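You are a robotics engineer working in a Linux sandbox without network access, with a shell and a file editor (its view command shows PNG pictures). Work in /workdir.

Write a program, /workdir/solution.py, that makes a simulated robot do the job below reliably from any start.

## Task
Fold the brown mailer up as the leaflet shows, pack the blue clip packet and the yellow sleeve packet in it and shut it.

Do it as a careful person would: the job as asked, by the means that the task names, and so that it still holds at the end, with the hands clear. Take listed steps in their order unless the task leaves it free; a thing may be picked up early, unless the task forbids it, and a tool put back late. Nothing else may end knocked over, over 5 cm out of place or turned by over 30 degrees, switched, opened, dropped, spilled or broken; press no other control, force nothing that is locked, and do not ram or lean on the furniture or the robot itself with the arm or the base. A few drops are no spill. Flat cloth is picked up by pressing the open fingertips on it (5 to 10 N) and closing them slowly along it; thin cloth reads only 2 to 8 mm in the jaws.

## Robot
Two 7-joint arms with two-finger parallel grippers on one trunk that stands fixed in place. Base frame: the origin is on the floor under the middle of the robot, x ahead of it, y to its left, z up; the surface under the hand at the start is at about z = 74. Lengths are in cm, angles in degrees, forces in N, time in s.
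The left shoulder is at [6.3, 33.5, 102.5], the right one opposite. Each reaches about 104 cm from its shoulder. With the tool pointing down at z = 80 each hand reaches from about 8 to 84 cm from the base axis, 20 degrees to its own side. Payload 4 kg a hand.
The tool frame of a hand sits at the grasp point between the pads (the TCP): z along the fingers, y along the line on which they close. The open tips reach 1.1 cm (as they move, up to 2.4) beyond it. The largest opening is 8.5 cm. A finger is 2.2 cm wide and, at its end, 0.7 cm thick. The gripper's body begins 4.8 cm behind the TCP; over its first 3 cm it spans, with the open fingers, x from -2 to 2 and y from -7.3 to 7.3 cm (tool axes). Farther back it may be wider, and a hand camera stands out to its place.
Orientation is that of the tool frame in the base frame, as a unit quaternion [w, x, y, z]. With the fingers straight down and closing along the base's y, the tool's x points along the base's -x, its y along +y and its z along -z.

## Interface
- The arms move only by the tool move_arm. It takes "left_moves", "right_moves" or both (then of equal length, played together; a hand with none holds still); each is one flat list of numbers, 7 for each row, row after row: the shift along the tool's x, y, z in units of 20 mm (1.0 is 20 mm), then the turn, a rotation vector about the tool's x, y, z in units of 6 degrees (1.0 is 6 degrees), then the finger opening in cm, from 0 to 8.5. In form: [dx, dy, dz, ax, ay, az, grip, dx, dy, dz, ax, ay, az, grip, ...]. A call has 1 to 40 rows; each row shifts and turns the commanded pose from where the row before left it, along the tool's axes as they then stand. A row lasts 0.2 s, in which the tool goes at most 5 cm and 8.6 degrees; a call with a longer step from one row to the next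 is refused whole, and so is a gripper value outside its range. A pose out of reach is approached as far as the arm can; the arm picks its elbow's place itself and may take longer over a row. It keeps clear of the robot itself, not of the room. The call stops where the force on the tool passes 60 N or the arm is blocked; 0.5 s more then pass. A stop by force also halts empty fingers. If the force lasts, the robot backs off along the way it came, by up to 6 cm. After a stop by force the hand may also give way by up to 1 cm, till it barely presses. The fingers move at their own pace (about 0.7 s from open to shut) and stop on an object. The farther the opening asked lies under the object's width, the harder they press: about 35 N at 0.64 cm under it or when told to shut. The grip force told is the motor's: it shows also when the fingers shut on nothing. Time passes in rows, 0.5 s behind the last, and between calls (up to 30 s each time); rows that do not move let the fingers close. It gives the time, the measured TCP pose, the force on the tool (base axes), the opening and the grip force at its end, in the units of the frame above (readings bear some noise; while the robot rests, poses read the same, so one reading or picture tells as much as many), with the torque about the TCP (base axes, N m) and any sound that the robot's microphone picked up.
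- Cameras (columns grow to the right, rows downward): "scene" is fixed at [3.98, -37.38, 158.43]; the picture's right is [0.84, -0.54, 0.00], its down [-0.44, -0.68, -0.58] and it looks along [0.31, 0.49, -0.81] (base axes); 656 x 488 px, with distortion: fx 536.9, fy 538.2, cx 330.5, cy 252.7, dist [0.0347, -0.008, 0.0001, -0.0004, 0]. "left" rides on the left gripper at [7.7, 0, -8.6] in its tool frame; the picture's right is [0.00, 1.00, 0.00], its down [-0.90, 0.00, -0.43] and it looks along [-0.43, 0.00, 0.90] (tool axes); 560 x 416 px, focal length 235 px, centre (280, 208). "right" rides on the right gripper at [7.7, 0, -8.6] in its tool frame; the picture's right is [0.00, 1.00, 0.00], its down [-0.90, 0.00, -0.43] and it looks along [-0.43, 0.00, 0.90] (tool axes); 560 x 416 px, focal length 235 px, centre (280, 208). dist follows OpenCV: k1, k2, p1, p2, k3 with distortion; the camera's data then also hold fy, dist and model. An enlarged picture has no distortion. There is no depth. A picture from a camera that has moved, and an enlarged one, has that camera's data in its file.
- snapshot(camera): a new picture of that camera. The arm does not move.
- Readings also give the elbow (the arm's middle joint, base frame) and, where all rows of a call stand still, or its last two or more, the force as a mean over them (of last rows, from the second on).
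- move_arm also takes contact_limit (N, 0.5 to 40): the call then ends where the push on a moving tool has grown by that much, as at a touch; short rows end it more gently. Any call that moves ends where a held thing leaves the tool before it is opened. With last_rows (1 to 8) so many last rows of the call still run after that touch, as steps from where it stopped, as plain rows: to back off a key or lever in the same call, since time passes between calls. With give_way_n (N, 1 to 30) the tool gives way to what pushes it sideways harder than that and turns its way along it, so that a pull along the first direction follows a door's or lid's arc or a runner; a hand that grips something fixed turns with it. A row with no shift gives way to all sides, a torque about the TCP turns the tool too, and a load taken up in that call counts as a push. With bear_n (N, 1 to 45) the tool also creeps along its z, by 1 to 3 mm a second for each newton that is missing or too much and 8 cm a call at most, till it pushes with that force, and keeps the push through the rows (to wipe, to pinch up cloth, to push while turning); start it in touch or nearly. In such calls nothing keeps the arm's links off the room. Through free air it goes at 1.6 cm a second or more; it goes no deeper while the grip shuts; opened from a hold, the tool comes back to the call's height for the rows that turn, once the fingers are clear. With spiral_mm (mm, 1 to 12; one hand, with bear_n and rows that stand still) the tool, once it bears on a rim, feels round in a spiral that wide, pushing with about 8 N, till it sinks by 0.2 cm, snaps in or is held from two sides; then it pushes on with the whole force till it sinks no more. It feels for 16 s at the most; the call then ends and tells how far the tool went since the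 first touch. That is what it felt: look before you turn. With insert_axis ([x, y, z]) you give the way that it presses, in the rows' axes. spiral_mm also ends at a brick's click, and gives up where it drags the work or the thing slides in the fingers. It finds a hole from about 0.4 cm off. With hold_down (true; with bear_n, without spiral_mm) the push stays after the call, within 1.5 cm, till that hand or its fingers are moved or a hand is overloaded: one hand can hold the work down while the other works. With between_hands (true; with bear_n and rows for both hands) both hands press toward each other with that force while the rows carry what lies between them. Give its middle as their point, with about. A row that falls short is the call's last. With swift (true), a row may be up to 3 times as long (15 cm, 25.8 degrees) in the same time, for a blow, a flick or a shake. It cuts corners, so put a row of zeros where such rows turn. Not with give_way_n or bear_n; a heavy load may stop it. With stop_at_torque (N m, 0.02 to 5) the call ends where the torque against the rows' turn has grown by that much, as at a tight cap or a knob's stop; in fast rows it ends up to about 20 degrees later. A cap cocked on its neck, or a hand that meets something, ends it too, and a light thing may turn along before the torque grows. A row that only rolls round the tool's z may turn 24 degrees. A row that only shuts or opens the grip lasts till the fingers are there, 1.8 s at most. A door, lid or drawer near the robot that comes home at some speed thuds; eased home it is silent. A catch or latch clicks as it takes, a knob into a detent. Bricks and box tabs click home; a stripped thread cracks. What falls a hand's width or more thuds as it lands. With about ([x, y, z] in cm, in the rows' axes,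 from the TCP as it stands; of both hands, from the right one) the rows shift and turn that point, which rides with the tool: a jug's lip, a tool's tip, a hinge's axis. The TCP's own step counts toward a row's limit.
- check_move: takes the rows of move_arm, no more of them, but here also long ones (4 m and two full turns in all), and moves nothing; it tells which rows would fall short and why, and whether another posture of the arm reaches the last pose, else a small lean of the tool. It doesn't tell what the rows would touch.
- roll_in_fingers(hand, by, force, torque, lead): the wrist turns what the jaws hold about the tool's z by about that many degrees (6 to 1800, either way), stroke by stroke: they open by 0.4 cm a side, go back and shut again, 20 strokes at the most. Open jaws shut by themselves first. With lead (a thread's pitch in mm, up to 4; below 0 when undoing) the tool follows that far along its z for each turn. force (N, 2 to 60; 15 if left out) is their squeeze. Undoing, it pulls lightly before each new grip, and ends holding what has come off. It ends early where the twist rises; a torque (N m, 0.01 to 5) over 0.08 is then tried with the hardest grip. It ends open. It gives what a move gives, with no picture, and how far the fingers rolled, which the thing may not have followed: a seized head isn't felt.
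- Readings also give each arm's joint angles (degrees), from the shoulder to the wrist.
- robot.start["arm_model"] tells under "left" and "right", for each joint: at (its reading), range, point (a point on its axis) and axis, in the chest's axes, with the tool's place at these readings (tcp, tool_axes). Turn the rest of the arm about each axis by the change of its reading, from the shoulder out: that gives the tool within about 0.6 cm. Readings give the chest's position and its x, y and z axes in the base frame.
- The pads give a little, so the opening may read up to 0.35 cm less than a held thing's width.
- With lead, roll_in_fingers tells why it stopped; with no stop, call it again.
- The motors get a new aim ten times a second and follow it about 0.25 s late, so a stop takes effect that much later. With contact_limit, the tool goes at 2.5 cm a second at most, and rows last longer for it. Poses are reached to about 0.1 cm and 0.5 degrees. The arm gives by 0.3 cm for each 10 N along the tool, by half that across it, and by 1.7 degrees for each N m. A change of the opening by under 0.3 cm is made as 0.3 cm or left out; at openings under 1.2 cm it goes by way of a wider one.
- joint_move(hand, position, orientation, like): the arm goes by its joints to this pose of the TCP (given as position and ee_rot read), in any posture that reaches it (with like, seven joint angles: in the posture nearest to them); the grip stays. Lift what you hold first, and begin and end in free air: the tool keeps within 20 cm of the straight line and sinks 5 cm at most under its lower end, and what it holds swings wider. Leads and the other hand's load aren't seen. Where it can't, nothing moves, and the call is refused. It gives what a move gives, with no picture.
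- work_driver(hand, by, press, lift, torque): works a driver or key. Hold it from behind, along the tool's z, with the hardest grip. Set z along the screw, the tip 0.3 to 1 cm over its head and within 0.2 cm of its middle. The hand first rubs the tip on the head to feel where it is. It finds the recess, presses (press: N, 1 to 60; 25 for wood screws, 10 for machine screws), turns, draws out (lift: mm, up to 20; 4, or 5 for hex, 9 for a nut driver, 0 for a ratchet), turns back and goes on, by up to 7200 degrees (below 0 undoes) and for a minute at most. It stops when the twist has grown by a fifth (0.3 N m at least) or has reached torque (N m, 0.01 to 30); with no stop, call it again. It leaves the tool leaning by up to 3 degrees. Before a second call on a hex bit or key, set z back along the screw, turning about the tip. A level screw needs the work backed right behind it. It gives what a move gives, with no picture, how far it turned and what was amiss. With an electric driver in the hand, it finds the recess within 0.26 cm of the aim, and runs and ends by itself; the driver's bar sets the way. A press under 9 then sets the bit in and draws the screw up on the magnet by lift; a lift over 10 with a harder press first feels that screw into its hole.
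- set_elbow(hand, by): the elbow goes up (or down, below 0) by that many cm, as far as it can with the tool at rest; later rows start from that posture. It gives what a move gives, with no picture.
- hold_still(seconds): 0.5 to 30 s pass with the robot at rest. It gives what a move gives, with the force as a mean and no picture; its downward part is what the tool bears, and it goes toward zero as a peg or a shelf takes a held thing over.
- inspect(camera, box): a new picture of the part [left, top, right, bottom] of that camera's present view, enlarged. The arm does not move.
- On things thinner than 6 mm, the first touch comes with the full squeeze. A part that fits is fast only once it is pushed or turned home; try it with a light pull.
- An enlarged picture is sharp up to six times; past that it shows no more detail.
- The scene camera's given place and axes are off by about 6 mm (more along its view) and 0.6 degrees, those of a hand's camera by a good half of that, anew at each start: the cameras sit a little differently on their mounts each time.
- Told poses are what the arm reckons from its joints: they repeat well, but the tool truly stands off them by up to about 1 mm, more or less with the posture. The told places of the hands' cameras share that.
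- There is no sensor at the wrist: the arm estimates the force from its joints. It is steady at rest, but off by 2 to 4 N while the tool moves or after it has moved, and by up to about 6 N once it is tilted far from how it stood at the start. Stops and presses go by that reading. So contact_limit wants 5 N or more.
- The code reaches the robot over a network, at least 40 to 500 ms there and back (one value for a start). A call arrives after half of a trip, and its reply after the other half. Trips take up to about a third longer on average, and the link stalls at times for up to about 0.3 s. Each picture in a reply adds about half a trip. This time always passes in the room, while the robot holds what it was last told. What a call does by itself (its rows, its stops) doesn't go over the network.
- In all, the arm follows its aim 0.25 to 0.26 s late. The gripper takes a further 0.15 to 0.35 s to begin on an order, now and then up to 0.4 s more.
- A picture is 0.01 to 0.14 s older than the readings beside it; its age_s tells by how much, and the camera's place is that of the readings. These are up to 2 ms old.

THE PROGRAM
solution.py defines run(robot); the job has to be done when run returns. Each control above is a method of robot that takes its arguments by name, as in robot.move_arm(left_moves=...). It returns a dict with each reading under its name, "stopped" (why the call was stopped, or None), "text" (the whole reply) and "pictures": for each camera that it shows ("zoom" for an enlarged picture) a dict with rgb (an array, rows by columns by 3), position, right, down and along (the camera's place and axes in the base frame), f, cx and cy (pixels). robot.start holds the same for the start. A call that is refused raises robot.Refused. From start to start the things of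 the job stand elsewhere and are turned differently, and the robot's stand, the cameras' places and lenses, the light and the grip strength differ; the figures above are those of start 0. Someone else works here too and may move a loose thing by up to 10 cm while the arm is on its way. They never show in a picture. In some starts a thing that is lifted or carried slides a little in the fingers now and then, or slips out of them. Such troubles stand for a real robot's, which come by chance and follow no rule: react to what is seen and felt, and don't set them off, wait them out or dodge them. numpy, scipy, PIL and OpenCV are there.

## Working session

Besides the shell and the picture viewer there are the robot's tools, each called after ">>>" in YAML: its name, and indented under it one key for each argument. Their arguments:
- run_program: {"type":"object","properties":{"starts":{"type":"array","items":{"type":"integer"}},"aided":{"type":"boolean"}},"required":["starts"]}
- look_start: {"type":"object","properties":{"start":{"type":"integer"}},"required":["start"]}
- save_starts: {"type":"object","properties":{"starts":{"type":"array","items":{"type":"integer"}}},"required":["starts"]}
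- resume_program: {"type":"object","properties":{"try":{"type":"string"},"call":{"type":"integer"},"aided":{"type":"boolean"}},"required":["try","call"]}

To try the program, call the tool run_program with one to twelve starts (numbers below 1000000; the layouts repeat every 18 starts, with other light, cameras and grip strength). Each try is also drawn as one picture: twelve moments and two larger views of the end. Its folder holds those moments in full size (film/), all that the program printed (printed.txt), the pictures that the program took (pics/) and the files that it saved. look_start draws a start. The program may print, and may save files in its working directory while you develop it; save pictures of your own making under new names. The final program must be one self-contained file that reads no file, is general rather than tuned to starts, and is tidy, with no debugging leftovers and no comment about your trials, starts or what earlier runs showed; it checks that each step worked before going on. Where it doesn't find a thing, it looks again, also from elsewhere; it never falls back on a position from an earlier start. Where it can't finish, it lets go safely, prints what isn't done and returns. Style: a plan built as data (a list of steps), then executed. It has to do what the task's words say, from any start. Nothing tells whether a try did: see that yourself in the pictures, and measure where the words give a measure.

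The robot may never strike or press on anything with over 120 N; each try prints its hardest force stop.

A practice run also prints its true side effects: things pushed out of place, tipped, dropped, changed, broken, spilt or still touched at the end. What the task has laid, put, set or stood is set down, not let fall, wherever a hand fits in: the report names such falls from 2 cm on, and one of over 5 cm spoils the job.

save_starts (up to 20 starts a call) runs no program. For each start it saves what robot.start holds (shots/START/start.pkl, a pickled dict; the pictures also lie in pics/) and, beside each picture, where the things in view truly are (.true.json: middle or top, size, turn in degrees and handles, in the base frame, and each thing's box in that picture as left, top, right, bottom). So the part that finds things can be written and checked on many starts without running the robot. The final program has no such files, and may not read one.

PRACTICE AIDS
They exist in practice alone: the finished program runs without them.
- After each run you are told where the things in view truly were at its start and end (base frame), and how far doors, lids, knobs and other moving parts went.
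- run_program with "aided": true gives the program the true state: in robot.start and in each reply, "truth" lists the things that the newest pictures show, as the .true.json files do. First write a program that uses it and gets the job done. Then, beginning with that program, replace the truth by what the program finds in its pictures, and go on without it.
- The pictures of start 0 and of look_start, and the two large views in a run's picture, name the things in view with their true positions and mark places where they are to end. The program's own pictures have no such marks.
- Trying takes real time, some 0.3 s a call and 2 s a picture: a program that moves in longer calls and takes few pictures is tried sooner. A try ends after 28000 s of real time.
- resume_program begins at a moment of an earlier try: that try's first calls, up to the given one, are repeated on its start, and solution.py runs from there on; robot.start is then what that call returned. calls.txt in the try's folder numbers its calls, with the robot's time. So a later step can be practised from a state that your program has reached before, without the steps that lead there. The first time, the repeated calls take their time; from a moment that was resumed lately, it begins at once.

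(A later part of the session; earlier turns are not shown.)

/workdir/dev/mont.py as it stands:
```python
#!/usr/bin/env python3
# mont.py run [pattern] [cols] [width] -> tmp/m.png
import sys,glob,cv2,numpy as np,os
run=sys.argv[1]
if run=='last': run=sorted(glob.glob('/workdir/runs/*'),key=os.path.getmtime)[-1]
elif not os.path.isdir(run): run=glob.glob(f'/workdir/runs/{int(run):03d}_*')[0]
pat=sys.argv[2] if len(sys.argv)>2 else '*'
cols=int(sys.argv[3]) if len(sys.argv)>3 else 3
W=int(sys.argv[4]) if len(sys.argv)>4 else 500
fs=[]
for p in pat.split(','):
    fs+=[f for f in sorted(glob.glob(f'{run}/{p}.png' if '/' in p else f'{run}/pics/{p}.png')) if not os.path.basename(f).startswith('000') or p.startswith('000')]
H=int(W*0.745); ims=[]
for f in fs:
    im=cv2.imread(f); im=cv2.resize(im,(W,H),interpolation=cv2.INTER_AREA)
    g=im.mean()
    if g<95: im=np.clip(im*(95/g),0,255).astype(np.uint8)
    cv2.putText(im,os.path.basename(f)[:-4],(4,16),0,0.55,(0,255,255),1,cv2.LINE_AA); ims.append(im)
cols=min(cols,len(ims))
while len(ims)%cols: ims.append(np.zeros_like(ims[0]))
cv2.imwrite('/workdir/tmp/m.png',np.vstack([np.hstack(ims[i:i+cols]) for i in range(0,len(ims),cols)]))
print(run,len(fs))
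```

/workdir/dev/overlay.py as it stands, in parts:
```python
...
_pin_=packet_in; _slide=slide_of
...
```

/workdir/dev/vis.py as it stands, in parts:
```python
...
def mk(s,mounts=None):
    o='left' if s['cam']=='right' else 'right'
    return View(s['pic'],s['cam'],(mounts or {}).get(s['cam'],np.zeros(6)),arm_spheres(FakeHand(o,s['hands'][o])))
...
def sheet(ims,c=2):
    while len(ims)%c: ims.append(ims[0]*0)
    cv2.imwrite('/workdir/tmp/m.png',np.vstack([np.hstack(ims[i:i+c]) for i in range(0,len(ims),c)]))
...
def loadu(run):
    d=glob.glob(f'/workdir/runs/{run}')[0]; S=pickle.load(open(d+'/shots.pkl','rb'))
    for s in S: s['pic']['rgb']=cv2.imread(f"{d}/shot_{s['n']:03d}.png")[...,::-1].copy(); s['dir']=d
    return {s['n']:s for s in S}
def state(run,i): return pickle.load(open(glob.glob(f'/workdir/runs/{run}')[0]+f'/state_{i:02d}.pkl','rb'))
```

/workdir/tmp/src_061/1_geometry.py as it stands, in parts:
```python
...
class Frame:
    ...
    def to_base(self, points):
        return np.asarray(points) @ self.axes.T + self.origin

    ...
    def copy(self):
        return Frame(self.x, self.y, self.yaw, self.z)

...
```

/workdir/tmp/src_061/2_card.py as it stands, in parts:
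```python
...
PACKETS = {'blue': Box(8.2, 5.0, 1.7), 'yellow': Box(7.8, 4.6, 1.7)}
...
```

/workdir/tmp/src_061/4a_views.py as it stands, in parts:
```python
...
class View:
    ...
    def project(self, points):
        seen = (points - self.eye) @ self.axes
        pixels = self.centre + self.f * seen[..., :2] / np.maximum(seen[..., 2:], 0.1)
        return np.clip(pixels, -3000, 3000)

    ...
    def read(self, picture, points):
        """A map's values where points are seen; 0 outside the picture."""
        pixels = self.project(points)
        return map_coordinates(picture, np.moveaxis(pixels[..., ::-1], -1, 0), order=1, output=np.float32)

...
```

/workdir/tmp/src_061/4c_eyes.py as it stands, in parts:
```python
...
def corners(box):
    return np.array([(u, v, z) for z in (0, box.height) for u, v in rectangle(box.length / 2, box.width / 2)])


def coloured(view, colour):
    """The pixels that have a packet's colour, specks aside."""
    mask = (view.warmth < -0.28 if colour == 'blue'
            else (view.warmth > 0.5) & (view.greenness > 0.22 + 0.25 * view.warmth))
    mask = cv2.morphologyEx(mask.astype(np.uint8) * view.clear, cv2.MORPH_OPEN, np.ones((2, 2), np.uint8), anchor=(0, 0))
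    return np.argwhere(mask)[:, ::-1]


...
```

View /workdir/tmp/m.png

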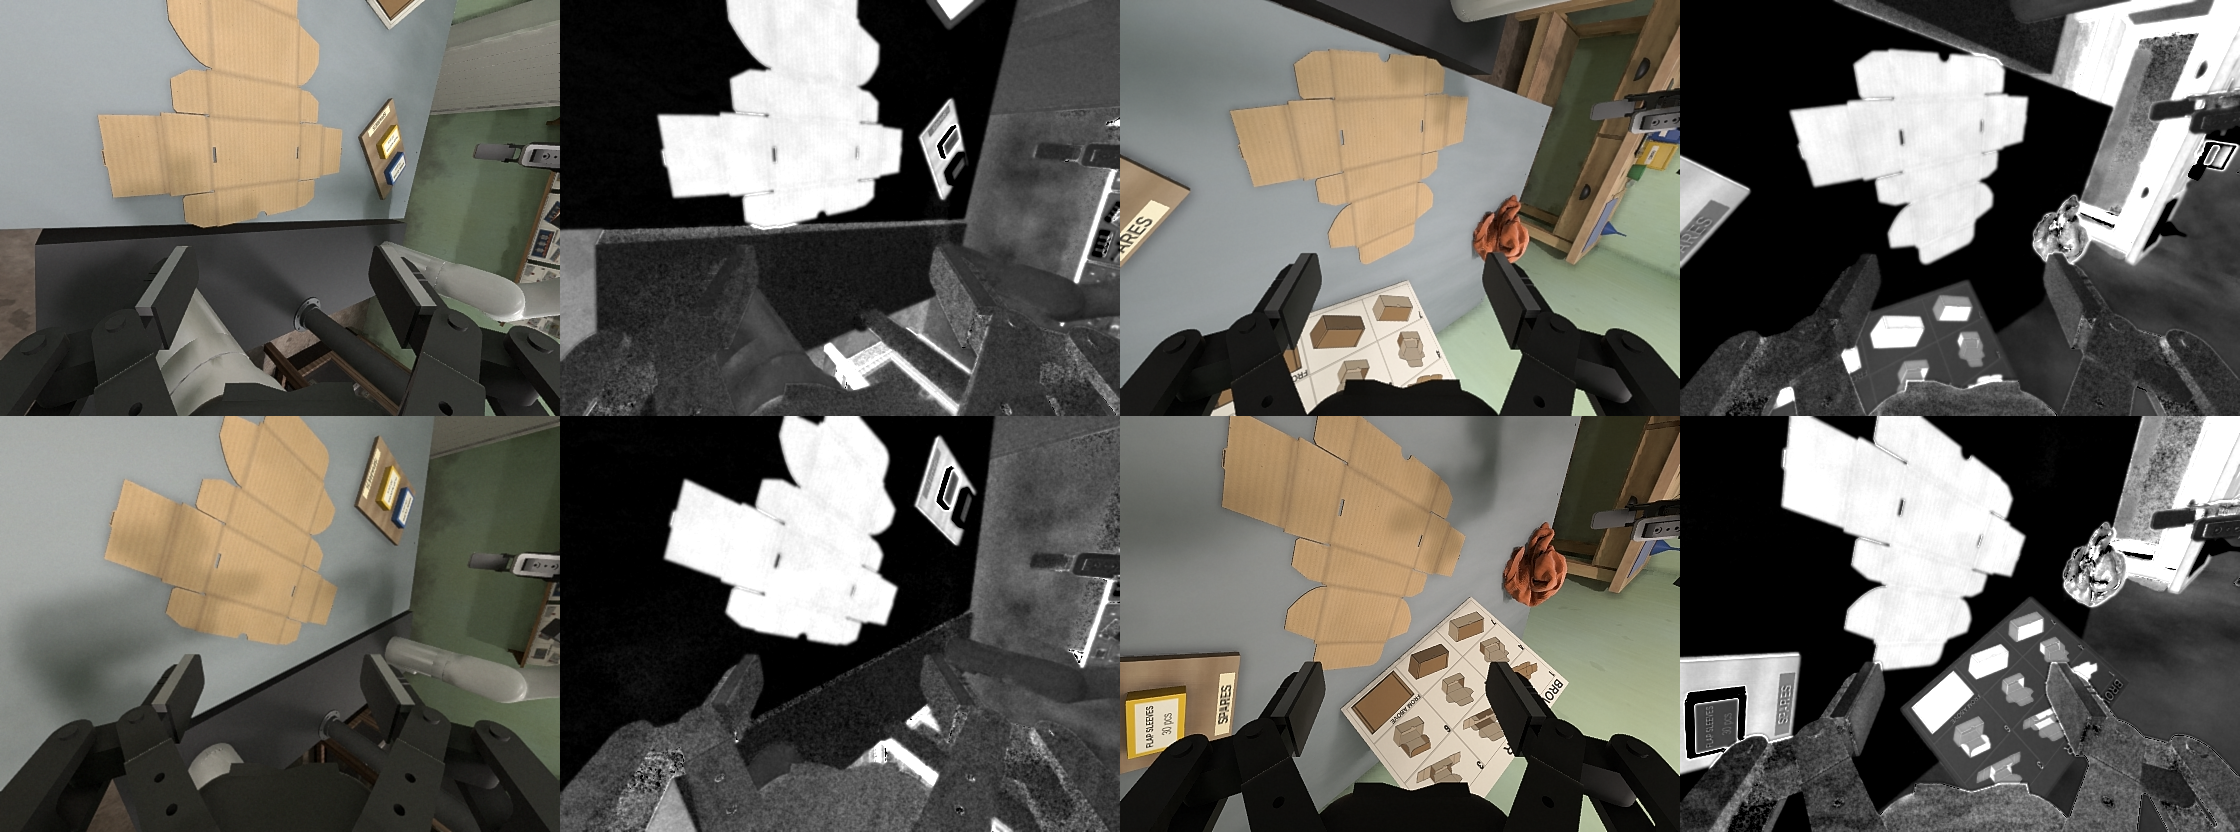

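```bash
cd /workdir; for s in 62 64; do echo "== $s"; sed -n '/^## 13/,/^## 14/p' runs/061_start$s/log.txt | cut -c1-210 | head -60; done; grep -h "track\|check" runs/061_start{55,58,59,60,62,64,66,67,69,71}/log.txt | awk '{print $3,$4,$NF}' | sort | uniq -c | awk '$4<"q0.93"'
```

```text
== 62
## 13 pack the blue packet @272
= + make room for the lid @272 x0 ok t566 (42.9,20.6,6.7) FR=91 BA=89 LI=-41 FL=52 lfe=87 lbe=86 lw=102 lo=90 lt=89 li=90 rfe=83 rbe=83 rw=100 ro=88 rt=90 ri=91
# try 1 pack the blue packet at (42.9,20.6,6.7) FR=91 BA=89 LI=-41 FL=52 lfe=87 lbe=86 lw=102 lo=90 lt=89 li=90 rfe=83 rbe=83 rw=100 ro=88 rt=90 ri=91
273 move t571 r9 (2.87,-45.07,8.73) F(-0,-1,-2) w7.7/0 q(99,65,172) s49
274 snap t571
~ blue (49.1,-21.5,53.8,75.4) True
275 move t572 r2 (1.23,-42.45,8.84) F(-2,-3,-1) w7.7/0 q(102,64,172) s49
276 snap t572
~ blue (49.1,-21.5,52.6,75.4) True
277 move t576 r5 (1.27,-42.59,3.07) F(-3,-2,3) w7.7/1 q(104,58,168) s48 STOP stopped in row 5 (right hand): the force on the tool changed by as much as was asked; the commanded pose now l
! Could not pack the blue packet this time: something is in the way of the blue packet
278 move t577 l2 (-2.14,16.28,25.55) F(-2,1,0) w8.3/0 q(113,64,34) s20
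279 move t579 r3 (1.24,-42.58,3.05) F(-3,-3,1) w8.5/0 q(104,58,167) s48
280 move t581 r10 (1.26,-42.61,21.93) F(-1,-1,-1) w8.5/0 q(91,87,172) s62
281 move t584 r9 (2.30,-17.30,26.87) F(0,2,-1) w8.5/0 q(93,49,126) s61
282 snap t584
283 snap t584
~ @283 track True 0.2s d(0.0,-0.0,-0.0) q1.00
= + make room for the lid @283 x0 ok t584 (43.0,20.6,6.7) FR=91 BA=90 LI=-41 FL=52 lfe=87 lbe=86 lw=102 lo=90 lt=89 li=90 rfe=83 rbe=83 rw=100 ro=88 rt=90 ri=91
# try 2 pack the blue packet at (43.0,20.6,6.7) FR=91 BA=90 LI=-41 FL=52 lfe=87 lbe=86 lw=102 lo=90 lt=89 li=90 rfe=83 rbe=83 rw=100 ro=88 rt=90 ri=91
284 move t587 r9 (1.32,-42.48,8.71) F(-1,0,0) w7.7/0 q(102,70,166) s58
285 snap t587
~ blue (49.1,-21.5,53.4,75.4) True
286 move t590 r4 (1.13,-42.48,3.04) F(-2,-3,3) w7.6/1 q(104,65,163) s58 STOP stopped in row 4 (right hand): the force on the tool changed by as much as was asked; the commanded pose now l
! Could not pack the blue packet this time: something is in the way of the blue packet
287 move t592 l2 (-2.17,16.30,25.55) F(-0,3,-1) w8.3/0 q(113,64,34) s20
288 move t593 r3 (1.15,-42.52,3.04) F(-2,-3,4) w8.5/1 q(104,65,163) s58
289 move t596 r10 (1.12,-42.49,21.93) F(1,-1,-0) w8.5/0 q(91,87,172) s62
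290 move t598 r9 (2.26,-17.23,26.68) F(-1,-1,-2) w8.5/0 q(93,49,124) s62
291 snap t598
292 snap t598
~ @292 track True 0.2s d(-0.0,0.0,0.0) q1.00
= + make room for the lid @292 x0 ok t598 (42.9,20.6,6.7) FR=91 BA=90 LI=-41 FL=52 lfe=87 lbe=86 lw=102 lo=90 lt=88 li=90 rfe=83 rbe=83 rw=100 ro=88 rt=90 ri=91
# try 3 pack the blue packet at (42.9,20.6,6.7) FR=91 BA=90 LI=-41 FL=52 lfe=87 lbe=86 lw=102 lo=90 lt=88 li=90 rfe=83 rbe=83 rw=100 ro=88 rt=90 ri=91
293 move t601 r9 (1.19,-42.53,8.74) F(-0,-0,-1) w7.7/0 q(102,71,166) s59
294 snap t601
~ blue (49.1,-21.5,52.4,75.4) True
295 move t605 r4 (1.37,-42.61,3.10) F(-1,-2,1) w7.7/1 q(104,66,162) s58 STOP stopped in row 4 (right hand): the force on the tool changed by as much as was asked; the commanded pose now l
! Could not pack the blue packet this time: something is in the way of the blue packet
296 move t606 l2 (-2.15,16.29,25.55) F(-0,3,-1) w8.3/0 q(113,64,34) s20
297 move t607 r3 (1.31,-42.59,3.06) F(-1,-1,2) w8.6/0 q(104,65,162) s58
298 move t610 r10 (1.31,-42.55,21.95) F(-1,-1,-0) w8.5/0 q(91,86,172) s60
299 move t612 r9 (2.20,-17.27,26.81) F(-1,0,-1) w8.5/0 q(93,49,127) s59
300 snap t612
301 snap t612
~ @301 track True 0.2s d(0.0,0.0,-0.0) q0.99
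= + make room for the lid @301 x0 ok t612 (42.9,20.6,6.6) FR=91 BA=89 LI=-41 FL=52 lfe=87 lbe=86 lw=102 lo=90 lt=88 li=90 rfe=83 rbe=83 rw=100 ro=88 rt=90 ri=91
# try 4 pack the blue packet at (42.9,20.6,6.6) FR=91 BA=89 LI=-41 FL=52 lfe=87 lbe=86 lw=102 lo=90 lt=88 li=90 rfe=83 rbe=83 rw=100 ro=88 rt=90 ri=91
302 move t615 r9 (1.31,-42.50,8.60) F(1,-0,-2) w7.6/0 q(102,69,166) s57
303 snap t615
~ blue (49.1,-21.4,53.7,75.4) True
304 move t619 r4 (1.22,-42.42,3.10) F(-1,-2,1) w7.7/0 q(104,65,163) s57 STOP stopped in row 4 (right hand): the force on the tool changed by as much as was asked; the commanded pose now l
! Could not pack the blue packet this time: something is in the way of the blue packet
305 move t620 l2 (-2.16,16.29,25.55) F(-1,2,-4) w8.3/0 q(113,64,34) s20
306 move t621 r3 (1.15,-42.43,3.09) F(-2,-1,2) w8.5/0 q(104,64,163) s57
307 move t624 r10 (1.15,-42.43,21.97) F(1,-2,-1) w8.5/0 q(91,86,173) s61
308 move t626 r9 (2.36,-17.24,26.76) F(-1,0,0) w8.5/0 q(93,49,125) s61
309 snap t626
310 snap t626
~ @310 track True 0.2s d(-0.0,-0.0,-0.0) q0.99
== 64
## 13 pack the blue packet @282
= + make room for the lid @282 x0 ok t602 (43.0,20.0,6.7) FR=90 BA=90 LI=-39 FL=52 lfe=85 lbe=85 lw=101 lo=90 lt=88 li=90 rfe=83 rbe=84 rw=101 ro=89 rt=88 ri=91
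# try 1 pack the blue packet at (43.0,20.0,6.7) FR=90 BA=90 LI=-39 FL=52 lfe=85 lbe=85 lw=101 lo=90 lt=88 li=90 rfe=83 rbe=84 rw=101 ro=89 rt=88 ri=91
283 move t608 r16 (-1.68,-37.81,8.70) F(1,-0,0) w7.7/0 q(106,43,40) s9
284 snap t608
~ blue (45.8,-17.5,71.5,75.4) True
285 move t612 r4 (-1.65,-37.69,3.07) F(1,-2,3) w7.7/0 q(109,34,37) s9 STOP stopped in row 4 (right hand): the force on the tool changed by as much as was asked; the commanded pose now l
! Could not pack the blue packet this time: something is in the way of the blue packet
286 move t613 l2 (-2.22,16.33,25.55) F(2,-1,-0) w8.4/0 q(113,57,6) s46
287 move t615 r3 (-1.71,-37.67,3.07) F(1,-1,1) w8.5/0 q(109,33,37) s9
288 move t617 r10 (-1.73,-37.67,21.98) F(0,-1,0) w8.5/0 q(96,64,43) s8
289 move t622 r16 (2.26,-17.25,26.77) F(3,-3,-1) w8.5/0 q(94,43,150) s39
290 snap t622
291 snap t622
~ @291 track True 0.2s d(-0.0,0.0,0.0) q0.99
= + make room for the lid @291 x0 ok t622 (43.0,20.1,6.7) FR=90 BA=90 LI=-39 FL=53 lfe=85 lbe=85 lw=101 lo=90 lt=88 li=90 rfe=84 rbe=84 rw=101 ro=89 rt=88 ri=91
# try 2 pack the blue packet at (43.0,20.1,6.7) FR=90 BA=90 LI=-39 FL=53 lfe=85 lbe=85 lw=101 lo=90 lt=88 li=90 rfe=84 rbe=84 rw=101 ro=89 rt=88 ri=91
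292 move t627 r16 (-1.65,-37.67,8.84) F(-0,-2,1) w7.5/0 q(107,42,47) s3
293 snap t627
~ blue (42.8,-16.5,70.4,75.4) True
294 move t628 r2 (-4.61,-36.30,8.68) F(1,0,1) w7.5/0 q(111,40,43) s3
295 snap t628
~ blue (42.8,-16.5,71.7,75.4) True
296 move t632 r4 (-4.46,-36.31,3.06) F(0,-0,4) w7.6/1 q(114,31,45) s3 STOP stopped in row 4 (right hand): the force on the tool changed by as much as was asked; the commanded pose now l
! Could not pack the blue packet this time: something is in the way of the blue packet
297 move t633 l2 (-2.21,16.33,25.56) F(1,-2,0) w8.4/0 q(113,57,6) s46
298 move t635 r3 (-4.44,-36.32,3.07) F(0,0,3) w8.5/0 q(114,30,44) s2
299 move t637 r10 (-4.53,-36.23,22.03) F(-0,-1,1) w8.5/0 q(100,62,46) s2
300 move t641 r16 (2.33,-17.33,26.90) F(2,-3,-2) w8.5/0 q(93,45,166) s26
301 snap t641
302 snap t641
~ @302 track True 0.2s d(0.0,0.0,-0.0) q0.99
= + make room for the lid @302 x0 ok t641 (43.0,20.1,6.7) FR=90 BA=90 LI=-39 FL=52 lfe=84 lbe=84 lw=101 lo=90 lt=88 li=91 rfe=84 rbe=84 rw=101 ro=89 rt=88 ri=91
# try 3 pack the blue packet at (43.0,20.1,6.7) FR=90 BA=90 LI=-39 FL=52 lfe=84 lbe=84 lw=101 lo=90 lt=88 li=91 rfe=84 rbe=84 rw=101 ro=89 rt=88 ri=91
303 move t646 r16 (-4.57,-36.29,8.70) F(2,-1,-1) w7.5/0 q(112,40,53) s-3
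304 snap t646
~ blue (42.8,-16.5,71.4,75.4) True
305 move t650 r4 (-4.40,-36.26,3.09) F(2,-1,4) w7.5/1 q(114,30,53) s-2 STOP stopped in row 4 (right hand): the force on the tool changed by as much as was asked; the commanded pose now l
! Could not pack the blue packet this time: something is in the way of the blue packet
306 move t651 l2 (-2.20,16.32,25.56) F(0,-0,0) w8.4/0 q(113,57,6) s46
307 move t652 r3 (-4.43,-36.25,3.08) F(1,-1,2) w8.5/0 q(114,30,53) s-2
308 move t655 r10 (-4.40,-36.23,21.98) F(1,-2,0) w8.5/0 q(100,62,49) s-2
309 move t659 r16 (2.31,-17.33,26.77) F(3,-3,-1) w8.5/0 q(94,48,174) s18
310 join t662 r0 (2.29,-17.28,26.78) F(4,-3,-1) w8.5/0 q(93,45,141) s46
311 snap t662
312 snap t662
~ @312 track True 0.2s d(-0.0,-0.0,0.0) q0.99
= + make room for the lid @312 x0 ok t662 (43.0,20.0,6.8) FR=90 BA=90 LI=-39 FL=53 lfe=85 lbe=84 lw=101 lo=90 lt=88 li=91 rfe=84 rbe=84 rw=101 ro=89 rt=88 ri=91
# try 4 pack the blue packet at (43.0,20.0,6.8) FR=90 BA=90 LI=-39 FL=53 lfe=85 lbe=84 lw=101 lo=90 lt=88 li=91 rfe=84 rbe=84 rw=101 ro=89 rt=88 ri=91
313 move t667 r16 (-4.38,-36.13,8.66) F(2,-1,0) w7.6/0 q(112,39,39) s7
314 snap t667
~ blue (42.9,-16.5,71.4,75.4) True
315 move t670 r4 (-4.51,-36.35,3.08) F(1,-2,2) w7.6/1 q(114,31,37) s7 STOP stopped in row 4 (right hand): the force on the tool changed by as much as was asked; the commanded pose now l
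! Could not pack the blue packet this time: something is in the way of the blue packet
316 move t672 l2 (-2.21,16.33,25.56) F(1,-1,-1) w8.4/0 q(113,57,6) s46
317 move t673 r3 (-4.49,-36.37,3.09) F(1,-1,3) w8.5/0 q(114,30,37) s6
318 move t676 r10 (-4.50,-36.30,21.95) F(0,-1,0) w8.5/0 q(100,62,42) s6
319 move t680 r16 (2.28,-17.24,26.72) F(2,-3,-1) w8.5/0 q(93,44,158) s33
320 snap t680
321 snap t680
      1 check True q0.86
      1 check True q0.88
      4 check True q0.89
      5 check True q0.90
      8 check True q0.91
     13 check True q0.92
      1 track True q0.82
      1 track True q0.84
      1 track True q0.85
     10 track True q0.86
      1 track True q0.87
      3 track True q0.90
      7 track True q0.91
      8 track True q0.92
```

```bash
cd /workdir; grep -h "^~ blue\|^~ yellow" runs/061_start62/log.txt | head -20; echo; grep -h "^~ blue\|^~ yellow" runs/061_start64/log.txt | head -20; echo; grep -h "^~ blue\|^~ yellow\|^[0-9]* snap" runs/061_start67/log.txt | grep -B1 "^~" | grep -v "^--" | paste - - | head -50 | cut -c1-100; cat > tmp/d2.py <<'E'
exec(open('dev/vis.py').read())
ims=[]
for run,ns,c in (('061_start62',(276,),'blue'),('061_start64',(284,),'blue'),('061_start67',(272,),'blue'),('061_start67',(310,),'yellow'),('061_start71',(299,),'blue')):
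    S=loadu(run); M=state(run,13)['eyes']['mounts']
    for n in ns:
        s=S[n]; v=mk(s,M); a=s['pic']['rgb'][...,::-1].copy(); b=a.copy(); px=coloured(v,c); b[px[:,1],px[:,0]]=(255,0,255)
        p,ok=_pin_(v,c,lambda q:75.4)
        for q in v.project(p.to_base(corners(PACKETS[c]))): cv2.circle(b,(int(q[0]),int(q[1])),2,(0,255,0),-1)
        ims+= [cv2.resize(i[80:330,130:430],None,fx=1.5,fy=1.5) for i in (a,b)]
sheet(ims,4)
E
OMP_NUM_THREADS=1 python3 tmp/d2.py
```

```text
~ blue (51.1,-23.4,44.9,75.4) True
~ yellow (44.2,-17.2,45.9,75.4) True
~ blue (51.0,-23.9,49.4,75.4) True
~ yellow (44.1,-17.8,51.6,75.4) False
~ blue (49.1,-21.5,53.8,75.4) True
~ blue (49.1,-21.5,52.6,75.4) True
~ blue (49.1,-21.5,53.4,75.4) True
~ blue (49.1,-21.5,52.4,75.4) True
~ blue (49.1,-21.4,53.7,75.4) True
~ blue (49.1,-21.5,52.5,75.4) True
~ yellow (43.5,-17.0,49.3,75.4) True

~ blue (45.8,-17.3,67.4,75.4) True
~ yellow (37.2,-14.3,69.6,75.4) True
~ blue (45.8,-17.8,72.0,75.4) True
~ yellow (37.2,-14.9,48.9,75.4) False
~ blue (45.8,-17.5,71.5,75.4) True
~ blue (42.8,-16.5,70.4,75.4) True
~ blue (42.8,-16.5,71.7,75.4) True
~ blue (42.8,-16.5,71.4,75.4) True
~ blue (42.9,-16.5,71.4,75.4) True
~ blue (42.8,-16.5,70.8,75.4) True

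10 snap t13	~ blue None False
~ yellow None False	12 snap t16
~ blue (46.9,-23.9,57.0,75.4) True	~ yellow (36.8,-23.4,62.9,75.4) False
270 snap t536	~ blue (43.9,-23.2,52.5,75.4) False
272 snap t537	~ blue (44.0,-23.2,51.4,75.4) True
281 snap t550	~ blue (43.9,-23.2,52.6,75.4) True
290 snap t564	~ blue (44.0,-23.3,50.7,75.4) True
308 snap t593	~ yellow (38.5,-18.5,56.7,75.4) False
310 snap t599	~ yellow (38.5,-18.6,59.5,75.4) False
312 snap t600	~ yellow (38.6,-18.6,56.2,75.4) False
314 snap t601	~ yellow (38.5,-18.5,59.1,75.4) False
316 snap t602	~ yellow (38.5,-18.5,57.4,75.4) False
324 snap t612	~ yellow (38.6,-18.5,58.6,75.4) False
326 snap t613	~ yellow (38.5,-18.5,58.8,75.4) False
328 snap t614	~ yellow (38.5,-18.5,58.0,75.4) False
330 snap t616	~ yellow (38.5,-18.5,58.6,75.4) False
332 snap t617	~ yellow (38.6,-18.5,58.8,75.4) False
340 snap t626	~ yellow (38.5,-18.5,59.3,75.4) False
342 snap t628	~ yellow (38.5,-18.5,58.1,75.4) False
344 snap t629	~ yellow (38.6,-18.5,59.0,75.4) False
346 snap t630	~ yellow (38.6,-18.5,59.0,75.4) False
348 snap t631	~ yellow (38.6,-18.5,58.4,75.4) False
356 snap t641	~ yellow (38.6,-18.4,58.8,75.4) False
358 snap t642	~ yellow (38.5,-18.4,57.9,75.4) False
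360 snap t644	~ yellow (38.6,-18.5,59.2,75.4) False
362 snap t645	~ yellow (38.6,-18.5,58.4,75.4) False
364 snap t646	~ yellow (38.6,-18.5,59.1,75.4) False
372 snap t656	~ yellow (38.6,-18.5,58.0,75.4) False
374 snap t657	~ yellow (38.6,-18.5,58.8,75.4) False
376 snap t658	~ yellow (38.5,-18.5,58.2,75.4) False
378 snap t660	~ yellow (38.5,-18.5,58.9,75.4) False
380 snap t661	~ yellow (38.5,-18.5,57.8,75.4) False
```

View /workdir/tmp/m.png

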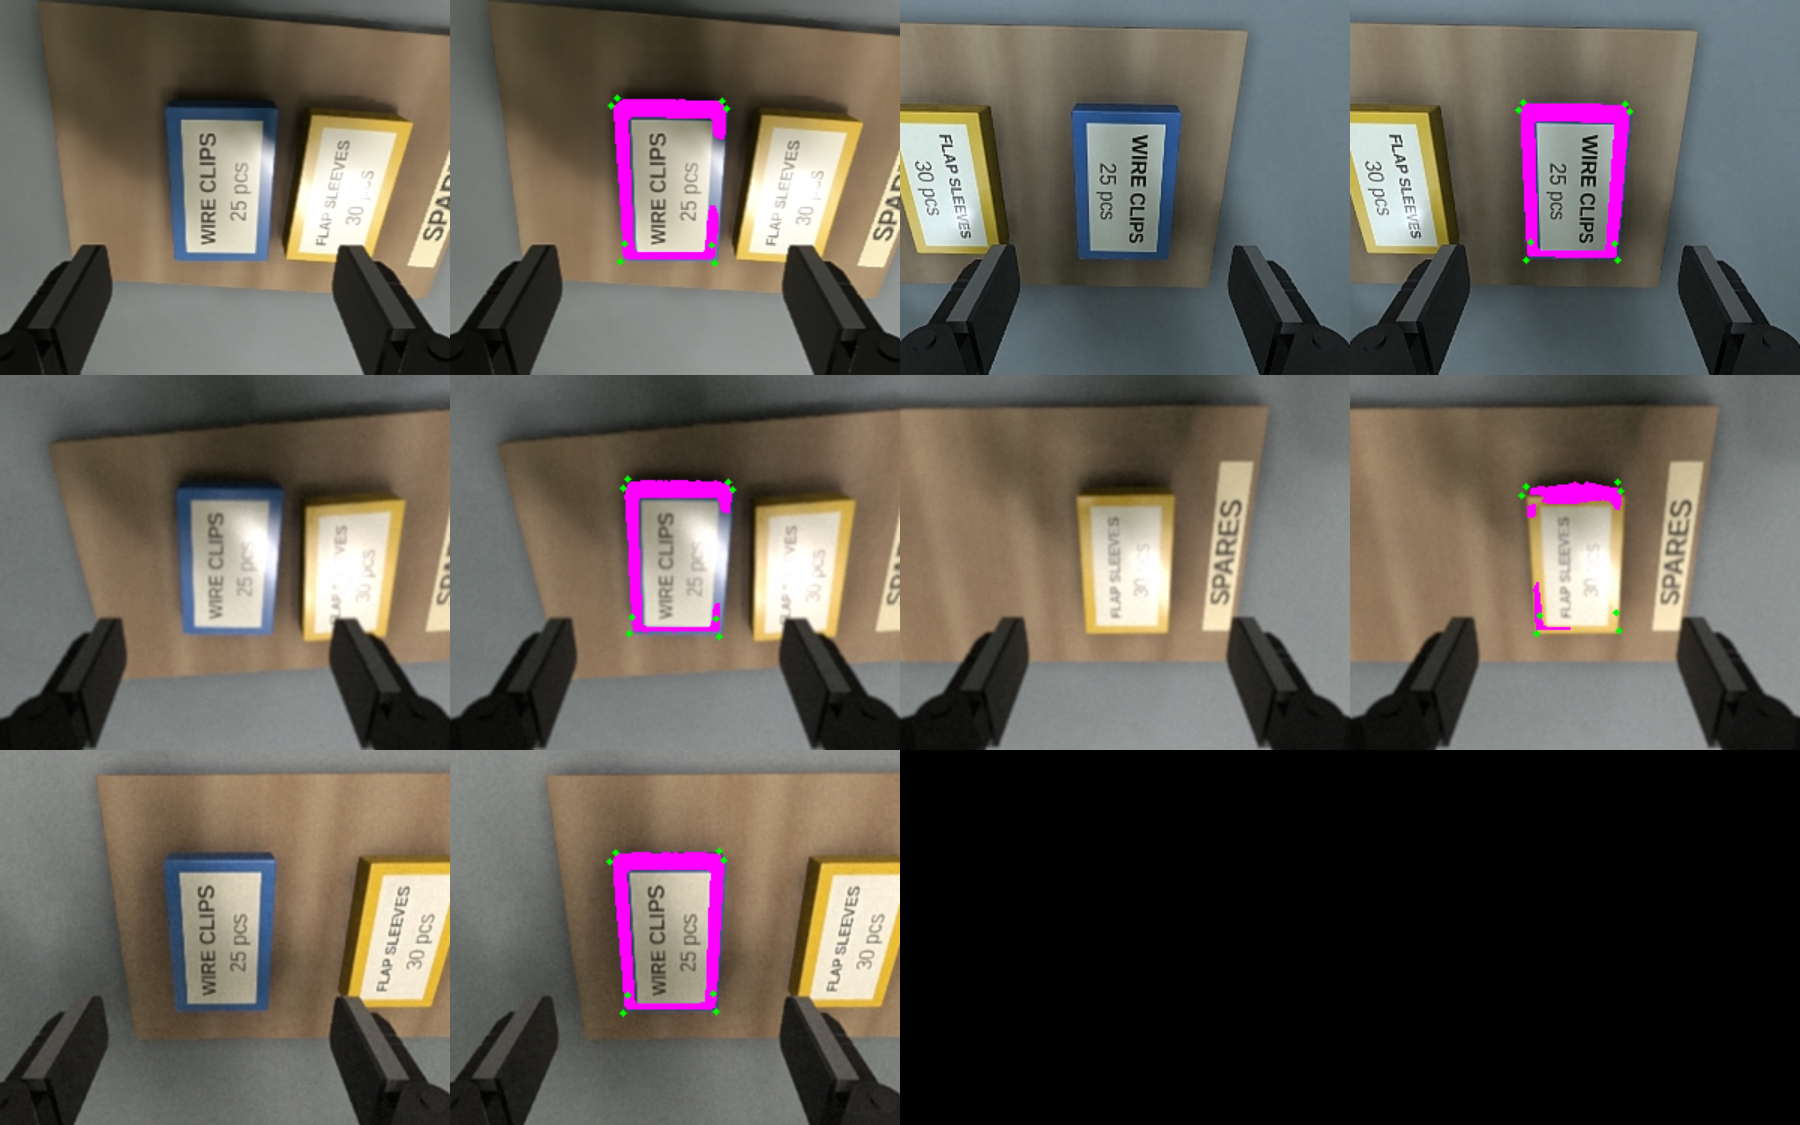

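```bash
cd /workdir; grep -H "slide" runs/061_start*/log.txt | cut -c1-120; for s in 55 58 59 60 66 69 71; do echo "== $s"; grep -h "^~ blue\|^~ yellow" runs/061_start$s/log.txt | tr '\n' ' ' | sed 's/,75.4//g; s/~ //g'; echo; done;  sed -n '/^## 15/,$p' runs/061_start60/log.txt | cut -c1-200 | head -32
```

```text
runs/061_start55/log.txt:! slide blue [ 0.15 -1.04 -0.8 ]
runs/061_start55/log.txt:! slide yellow [-0.04  0.83 -9.41]
runs/061_start58/log.txt:~ slide blue [-0.04  0.28  4.14]
runs/061_start58/log.txt:~ slide yellow [ 0.1  -0.16  1.33]
runs/061_start59/log.txt:! slide blue [ 0.25 -0.66 -0.55]
runs/061_start59/log.txt:! slide yellow [ 0.2  -0.41 -0.53]
runs/061_start60/log.txt:~ slide blue [-0.02  0.26  2.83]
runs/061_start60/log.txt:! slide yellow [-0.32  1.6  -6.83]
runs/061_start60/log.txt:! slide yellow [-0.34  1.32 -5.03]
runs/061_start62/log.txt:! slide blue [ 0.08 -0.48  0.44]
runs/061_start62/log.txt:~ slide yellow [ 0.03 -0.01  0.16]
runs/061_start66/log.txt:~ slide blue [-0.01 -0.32  1.17]
runs/061_start66/log.txt:! slide yellow [-0.47  1.46 -9.3 ]
runs/061_start67/log.txt:~ slide blue [-0.19 -0.14  3.45]
runs/061_start69/log.txt:~ slide blue [ 0.11 -0.25  0.86]
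runs/061_start69/log.txt:! slide yellow [ -0.25   0.72 -11.45]
runs/061_start71/log.txt:~ slide blue [ 0.08 -0.23  0.03]
runs/061_start71/log.txt:! slide yellow [-3.21  3.27 16.66]
runs/061_start71/log.txt:! slide yellow [-0.2   0.85 -2.95]
== 55
blue None False yellow None False blue (48.1,-18.8,64.8) True yellow (56.4,-22.8,63.8) True blue (48.3,-18.5,64.6) True yellow (56.5,-22.3,64.3) True 
== 58
blue (49.1,-15.5,5.0) True yellow (50.0,-24.5,6.4) True blue (48.1,-16.7,10.5) True yellow (48.9,-25.0,4.1) True blue (48.2,-16.4,6.4) True yellow (49.0,-25.5,5.4) True 
== 59
blue None False yellow None False blue (42.9,-27.5,32.2) True yellow (47.7,-35.1,33.3) True blue (43.1,-26.8,33.6) True yellow (47.9,-34.5,31.2) True 
== 60
blue (52.9,-18.0,22.4) True yellow (49.4,-9.6,24.9) True blue (53.0,-19.3,23.1) True yellow (49.7,-11.0,29.0) False blue (53.2,-19.1,21.9) True yellow (49.8,-10.8,23.0) True yellow (49.8,-11.0,22.7) True 
== 66
blue (48.5,-12.0,125.2) False yellow (45.7,-23.3,124.9) True blue (54.2,-20.4,125.9) True yellow (46.8,-25.7,126.1) True blue (54.2,-20.3,125.7) True yellow (49.6,-23.3,129.0) True yellow (51.6,-21.6,134.5) True yellow (51.5,-21.6,133.6) True 
== 69
blue (46.6,-26.6,151.1) True yellow (48.9,-18.0,156.6) True blue (46.9,-25.6,-13.8) True yellow (48.9,-16.8,-12.0) True blue (47.2,-25.5,-15.2) True yellow (49.4,-16.8,-13.1) True 
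== 71
blue None False yellow None False blue (39.3,-24.1,84.1) False yellow (48.5,-22.8,78.7) True blue (39.8,-20.6,77.3) True blue (39.9,-20.5,78.3) True blue (41.5,-23.1,80.5) True blue (41.5,-23.0,80.9) True blue (41.5,-23.0,79.6) True yellow (49.1,-22.4,80.9) True yellow (49.0,-22.5,81.9) True 
## 15 shut the lid @331
= + make room for the lid @331 x0 ok t664 (42.9,12.0,6.0) FR=91 BA=90 LI=-42 FL=54 lfe=101 lbe=82 lw=100 lo=90 lt=96 li=84 rfe=83 rbe=100 rw=99 ro=89 rt=96 ri=84
# try 1 shut the lid at (42.9,12.0,6.0) FR=91 BA=90 LI=-42 FL=54 lfe=101 lbe=82 lw=100 lo=90 lt=96 li=84 rfe=83 rbe=100 rw=99 ro=89 rt=96 ri=84
332 move t668 l15 (-0.08,9.50,7.53) F(-1,1,-0) w7.0/0 q(122,27,-100) s15
333 snap t668
~ @333 check True 0.1s d(-0.0,-0.0,-0.2) q0.99
334 move t669 l1 (-0.01,9.56,6.30) F(0,1,-0) w7.0/0 q(122,25,-99) s15
335 move t671 l3 (0.08,9.51,5.85) F(-4,1,27) w7.5/12 q(122,24,-98) s16
336 snap t671
~ @336 check True 0.1s d(0.0,0.0,-0.0) q0.99
337 move t675 r18 (15.69,-0.52,17.43) F(-0,2,0) w4.6/0 q(64,53,50) s27
338 move t680 r22 (-1.20,-0.48,13.35) F(5,-1,9) w4.8/4 q(87,50,24) s15
339 move t682 r3 (-0.78,-0.47,12.64) F(9,-0,19) w4.4/9 q(87,49,21) s14
340 move t684 r2 (-0.24,-0.41,12.17) F(7,-2,20) w3.9/8 q(89,46,19) s12
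341 move t685 r2 (-0.47,-0.37,11.89) F(12,-0,32) w4.6/22 q(93,42,12) s10
342 move t686 r2 (-0.68,-0.36,11.57) F(12,-3,38) w5.5/22 q(98,37,2) s5
! Could not shut the lid this time: the right hand stopped: it fell short
343 move t688 l3 (0.06,9.46,5.57) F(-5,2,32) w8.8/2 q(123,22,-98) s16
344 move t690 l9 (-0.08,12.12,20.71) F(-0,1,-1) w8.5/0 q(112,53,-95) s10
345 move t694 l13 (-2.18,16.47,25.63) F(-2,2,1) w8.5/0 q(120,51,16) s29
346 move t695 r4 (-1.88,-0.50,8.82) F(1,2,6) w7.5/1 q(98,35,3) s6
! While drawing back: the right hand stopped: it fell short
347 snap t695
348 snap t695
~ @348 track True 1.7s d(-1.8,-0.0,-0.6) q0.84
= + make room for the lid @348 x0 ok t695 (41.2,11.8,5.2) FR=90 BA=90 LI=27 FL=73 lfe=104 lbe=81 lw=98 lo=90 lt=95 li=84 rfe=83 rbe=101 rw=99 ro=89 rt=96 ri=84
# try 2 shut the lid at (41.2,11.8,5.2) FR=90 BA=90 LI=27 FL=73 lfe=104 lbe=81 lw=98 lo=90 lt=95 li=84 rfe=83 rbe=101 rw=99 ro=89 rt=96 ri=84
349 move t701 l15 (-0.03,9.47,7.49) F(-1,2,0) w7.0/0 q(124,26,-93) s12
350 snap t701
~ @350 check True 0.1s d(0.0,0.1,0.0) q0.89
351 move t702 l1 (-0.03,9.51,6.26) F(-1,1,1) w7.0/0 q(125,24,-93) s13
352 move t703 l3 (0.15,9.50,5.81) F(-4,1,27) w7.5/11 q(125,23,-92) s13
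```

```bash
cd /workdir; for s in 55 58 59 62 66 69 71; do echo "== $s"; sed -n '/^## 15/,$p' runs/061_start$s/log.txt | grep "^# try\|move.* r[0-9]\|^= 15" | sed 's/ q(.*) s[-0-9]*//; s/move t[0-9]* //; s/NOTE heard://' | cut -c1-150 | awk 'NR==1||(NR>=3&&NR<=12)||/^= 15/' ; done; python3 dev/mont.py runs/061_start60 './shot_330,./shot_331,./shot_347,./shot_348' 2 800
```

```text
== 55
# try 1 shut the lid at (44.5,18.4,6.5) FR=91 BA=90 LI=-39 FL=52 lfe=86 lbe=86 lw=101 lo=90 lt=89 li=90 rfe=84 rbe=84 rw=101 ro=89 rt=88 ri=92
364 r21 (-1.73,-0.45,12.75) F(-3,4,2) w4.6/0
365 r3 (-1.91,-0.43,11.33) F(-6,3,4) w4.1/2
366 r2 (-1.31,-0.47,10.77) F(-8,2,4) w3.6/2
367 r2 (-1.81,-0.44,9.55) F(-6,1,3) w3.6/3
368 r2 (-2.14,-0.46,8.55) F(-8,2,3) w4.0/2
369 r2 (-2.32,-0.46,7.58) F(-7,3,1) w4.6/2
370 r1 (-3.03,-0.50,7.47) F(-3,4,0) w6.0/0
371 r3 (-4.74,-0.43,7.54) F(-3,2,1) w8.0/0
372 r2 (-5.50,-0.44,7.24) F(-0,3,4) w8.5/0
373 r2 (-5.70,-0.47,6.19) F(-2,2,2) w8.5/1
= 15 shut the lid @357 x1 ok t728 (44.6,18.4,6.3) FR=91 BA=91 LI=95 FL=80 lfe=86 lbe=86 lw=102 lo=90 lt=88 li=90 rfe=84 rbe=84 rw=99 ro=89 rt=88 ri=92
== 58
# try 1 shut the lid at (41.7,22.3,8.6) FR=92 BA=90 LI=-39 FL=51 lfe=87 lbe=86 lw=99 lo=91 lt=90 li=88 rfe=84 rbe=83 rw=100 ro=89 rt=88 ri=92
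311 r21 (-1.63,-0.62,12.76) F(2,-1,3) w4.5/0
312 r3 (-1.89,-0.61,11.26) F(1,2,1) w4.1/1
313 r2 (-1.20,-0.61,10.86) F(-3,0,3) w3.6/1
314 r2 (-1.65,-0.54,9.63) F(0,1,2) w3.6/2
315 r2 (-2.02,-0.60,8.70) F(0,0,3) w4.2/3
316 r2 (-2.14,-0.61,7.75) F(0,2,3) w4.6/4
317 r1 (-2.97,-0.65,7.45) F(4,1,1) w6.1/0
318 r3 (-4.43,-0.54,7.90) F(4,2,2) w8.1/3
319 r2 (-5.47,-0.61,7.20) F(3,2,1) w8.5/0
320 r2 (-5.60,-0.62,6.22) F(2,1,1) w8.5/1
= 15 shut the lid @304 x1 ok t684 (41.8,22.2,8.1) FR=92 BA=91 LI=89 FL=85 lfe=85 lbe=84 lw=101 lo=90 lt=91 li=88 rfe=85 rbe=84 rw=98 ro=90 rt=88 ri=92
== 59
# try 1 shut the lid at (44.3,18.1,6.9) FR=91 BA=91 LI=-40 FL=54 lfe=85 lbe=85 lw=105 lo=92 lt=94 li=83 rfe=84 rbe=83 rw=105 ro=90 rt=95 ri=85
307 r21 (-1.76,-0.54,12.82) F(-1,-0,1) w4.7/1
308 r3 (-1.98,-0.53,11.37) F(-2,-1,2) w4.1/1
309 r2 (-1.34,-0.52,10.76) F(-4,-1,3) w3.5/2
310 r2 (-1.85,-0.50,9.61) F(-2,-1,1) w3.5/1
311 r2 (-2.14,-0.53,8.58) F(-2,1,2) w3.9/2
312 r2 (-2.29,-0.52,7.68) F(-2,2,1) w4.6/2
313 r1 (-3.07,-0.58,7.47) F(1,-2,-2) w6.0/0
314 r3 (-4.71,-0.49,7.78) F(2,0,2) w8.1/2
315 r2 (-5.65,-0.51,7.17) F(-1,-1,-0) w8.5/0
316 r2 (-5.69,-0.52,6.28) F(0,-1,2) w8.5/0
= 15 shut the lid @300 x1 ok t761 (44.4,18.0,6.6) FR=91 BA=92 LI=95 FL=79 lfe=84 lbe=85 lw=107 lo=92 lt=94 li=83 rfe=84 rbe=84 rw=102 ro=90 rt=97 ri=8
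== 62
# try 1 shut the lid at (43.0,20.7,6.6) FR=91 BA=90 LI=-41 FL=52 lfe=87 lbe=86 lw=101 lo=90 lt=88 li=91 rfe=83 rbe=83 rw=100 ro=88 rt=89 ri=91
352 r22 (-1.67,-0.45,12.83) F(-3,-3,1) w4.7/0
353 r3 (-1.96,-0.46,11.34) F(-3,-3,2) w4.1/1
354 r2 (-1.31,-0.44,10.86) F(-6,-4,5) w3.6/2
355 r2 (-1.84,-0.42,9.63) F(-4,-3,2) w3.6/2
356 r2 (-2.15,-0.39,8.72) F(-5,-2,3) w4.0/2
357 r2 (-2.32,-0.40,7.66) F(-5,-0,1) w4.6/1
358 r1 (-3.04,-0.43,7.46) F(-1,-0,0) w6.0/0
359 r3 (-4.74,-0.39,7.74) F(2,-0,0) w8.0/1
360 r2 (-5.43,-0.39,7.31) F(2,-1,1) w8.5/0
361 r2 (-5.71,-0.40,6.23) F(-1,-1,3) w8.5/0
= 15 shut the lid @345 x1 ok t739 (43.1,20.6,6.4) FR=91 BA=91 LI=95 FL=80 lfe=87 lbe=86 lw=103 lo=90 lt=86 li=90 rfe=84 rbe=84 rw=99 ro=88 rt=87 ri=91
== 66
# try 1 shut the lid at (42.5,20.5,8.1) FR=91 BA=91 LI=-42 FL=56 lfe=83 lbe=83 lw=103 lo=90 lt=90 li=88 rfe=82 rbe=100 rw=99 ro=91 rt=94 ri=84
325 r21 (-1.73,-0.44,12.80) F(-1,2,5) w4.6/0
326 r3 (-1.98,-0.45,11.29) F(-3,1,4) w4.0/1
327 r2 (-1.29,-0.44,10.77) F(-5,-2,4) w3.6/2
328 r2 (-1.83,-0.39,9.67) F(-3,-1,2) w3.6/2
329 r2 (-2.13,-0.40,8.66) F(-2,-1,3) w4.0/2
330 r2 (-2.26,-0.41,7.80) F(-3,-0,4) w4.6/2
331 r1 (-3.04,-0.44,7.53) F(0,-2,1) w6.0/1
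332 r3 (-4.70,-0.40,7.77) F(2,-1,4) w8.0/2
333 r2 (-5.58,-0.42,7.29) F(2,2,4) w8.5/0
334 r2 (-5.72,-0.40,6.21) F(1,1,3) w8.5/0
= 15 shut the lid @318 x1 ok t660 (42.6,20.5,7.8) FR=91 BA=91 LI=95 FL=80 lfe=83 lbe=83 lw=104 lo=91 lt=91 li=89 rfe=82 rbe=101 rw=99 ro=91 rt=95 ri=8
== 69
# try 1 shut the lid at (41.3,22.7,7.5) FR=91 BA=90 LI=-42 FL=54 lfe=85 lbe=85 lw=103 lo=90 lt=91 li=88 rfe=84 rbe=101 rw=100 ro=89 rt=93 ri=87
310 r22 (-1.69,-0.50,12.73) F(-0,-1,2) w4.6/1
311 r3 (-1.93,-0.53,11.30) F(-2,-1,4) w4.1/1
312 r2 (-1.26,-0.50,10.85) F(-6,-2,5) w3.6/2
313 r2 (-1.80,-0.47,9.63) F(-3,-2,4) w3.9/2
314 r2 (-2.25,-0.47,8.58) F(-2,-2,4) w3.9/2
315 r2 (-2.35,-0.48,7.55) F(-2,-1,3) w4.5/2
316 r1 (-3.02,-0.53,7.41) F(-0,-1,-0) w6.0/0
317 r3 (-4.68,-0.48,7.60) F(2,-1,-0) w8.1/0
318 r2 (-5.49,-0.46,7.26) F(2,-0,4) w8.5/0
319 r2 (-5.59,-0.48,6.25) F(1,-1,4) w8.5/0
= 15 shut the lid @303 x1 ok t639 (41.3,22.7,7.2) FR=91 BA=91 LI=95 FL=80 lfe=84 lbe=84 lw=104 lo=89 lt=92 li=88 rfe=84 rbe=101 rw=98 ro=89 rt=94 ri=8
== 71
# try 1 shut the lid at (40.4,24.6,9.9) FR=91 BA=89 LI=-40 FL=53 lfe=86 lbe=85 lw=101 lo=90 lt=89 li=90 rfe=84 rbe=101 rw=90 ro=89 rt=92 ri=88
378 r22 (-1.55,-0.46,12.77) F(-0,-1,2) w4.6/0
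379 r3 (-1.84,-0.47,11.28) F(-5,-0,5) w4.1/1
380 r2 (-1.19,-0.49,10.82) F(-7,-0,6) w3.5/2
381 r2 (-1.74,-0.46,9.65) F(-4,-0,4) w3.9/3
382 r2 (-2.15,-0.48,8.57) F(-4,0,3) w3.9/2
383 r2 (-2.23,-0.46,7.61) F(-5,1,4) w4.6/1
384 r1 (-2.89,-0.48,7.41) F(-0,-0,-0) w6.0/0
385 r3 (-4.63,-0.42,7.51) F(-2,1,2) w8.0/0
386 r2 (-5.31,-0.45,7.24) F(1,0,4) w8.5/1
387 r2 (-5.56,-0.48,6.22) F(-1,1,4) w8.5/1
= 15 shut the lid @371 x1 ok t745 (40.5,24.5,9.7) FR=91 BA=91 LI=95 FL=90 lfe=85 lbe=85 lw=101 lo=89 lt=89 li=90 rfe=84 rbe=101 rw=89 ro=89 rt=93 ri=8
runs/061_start60 4
```

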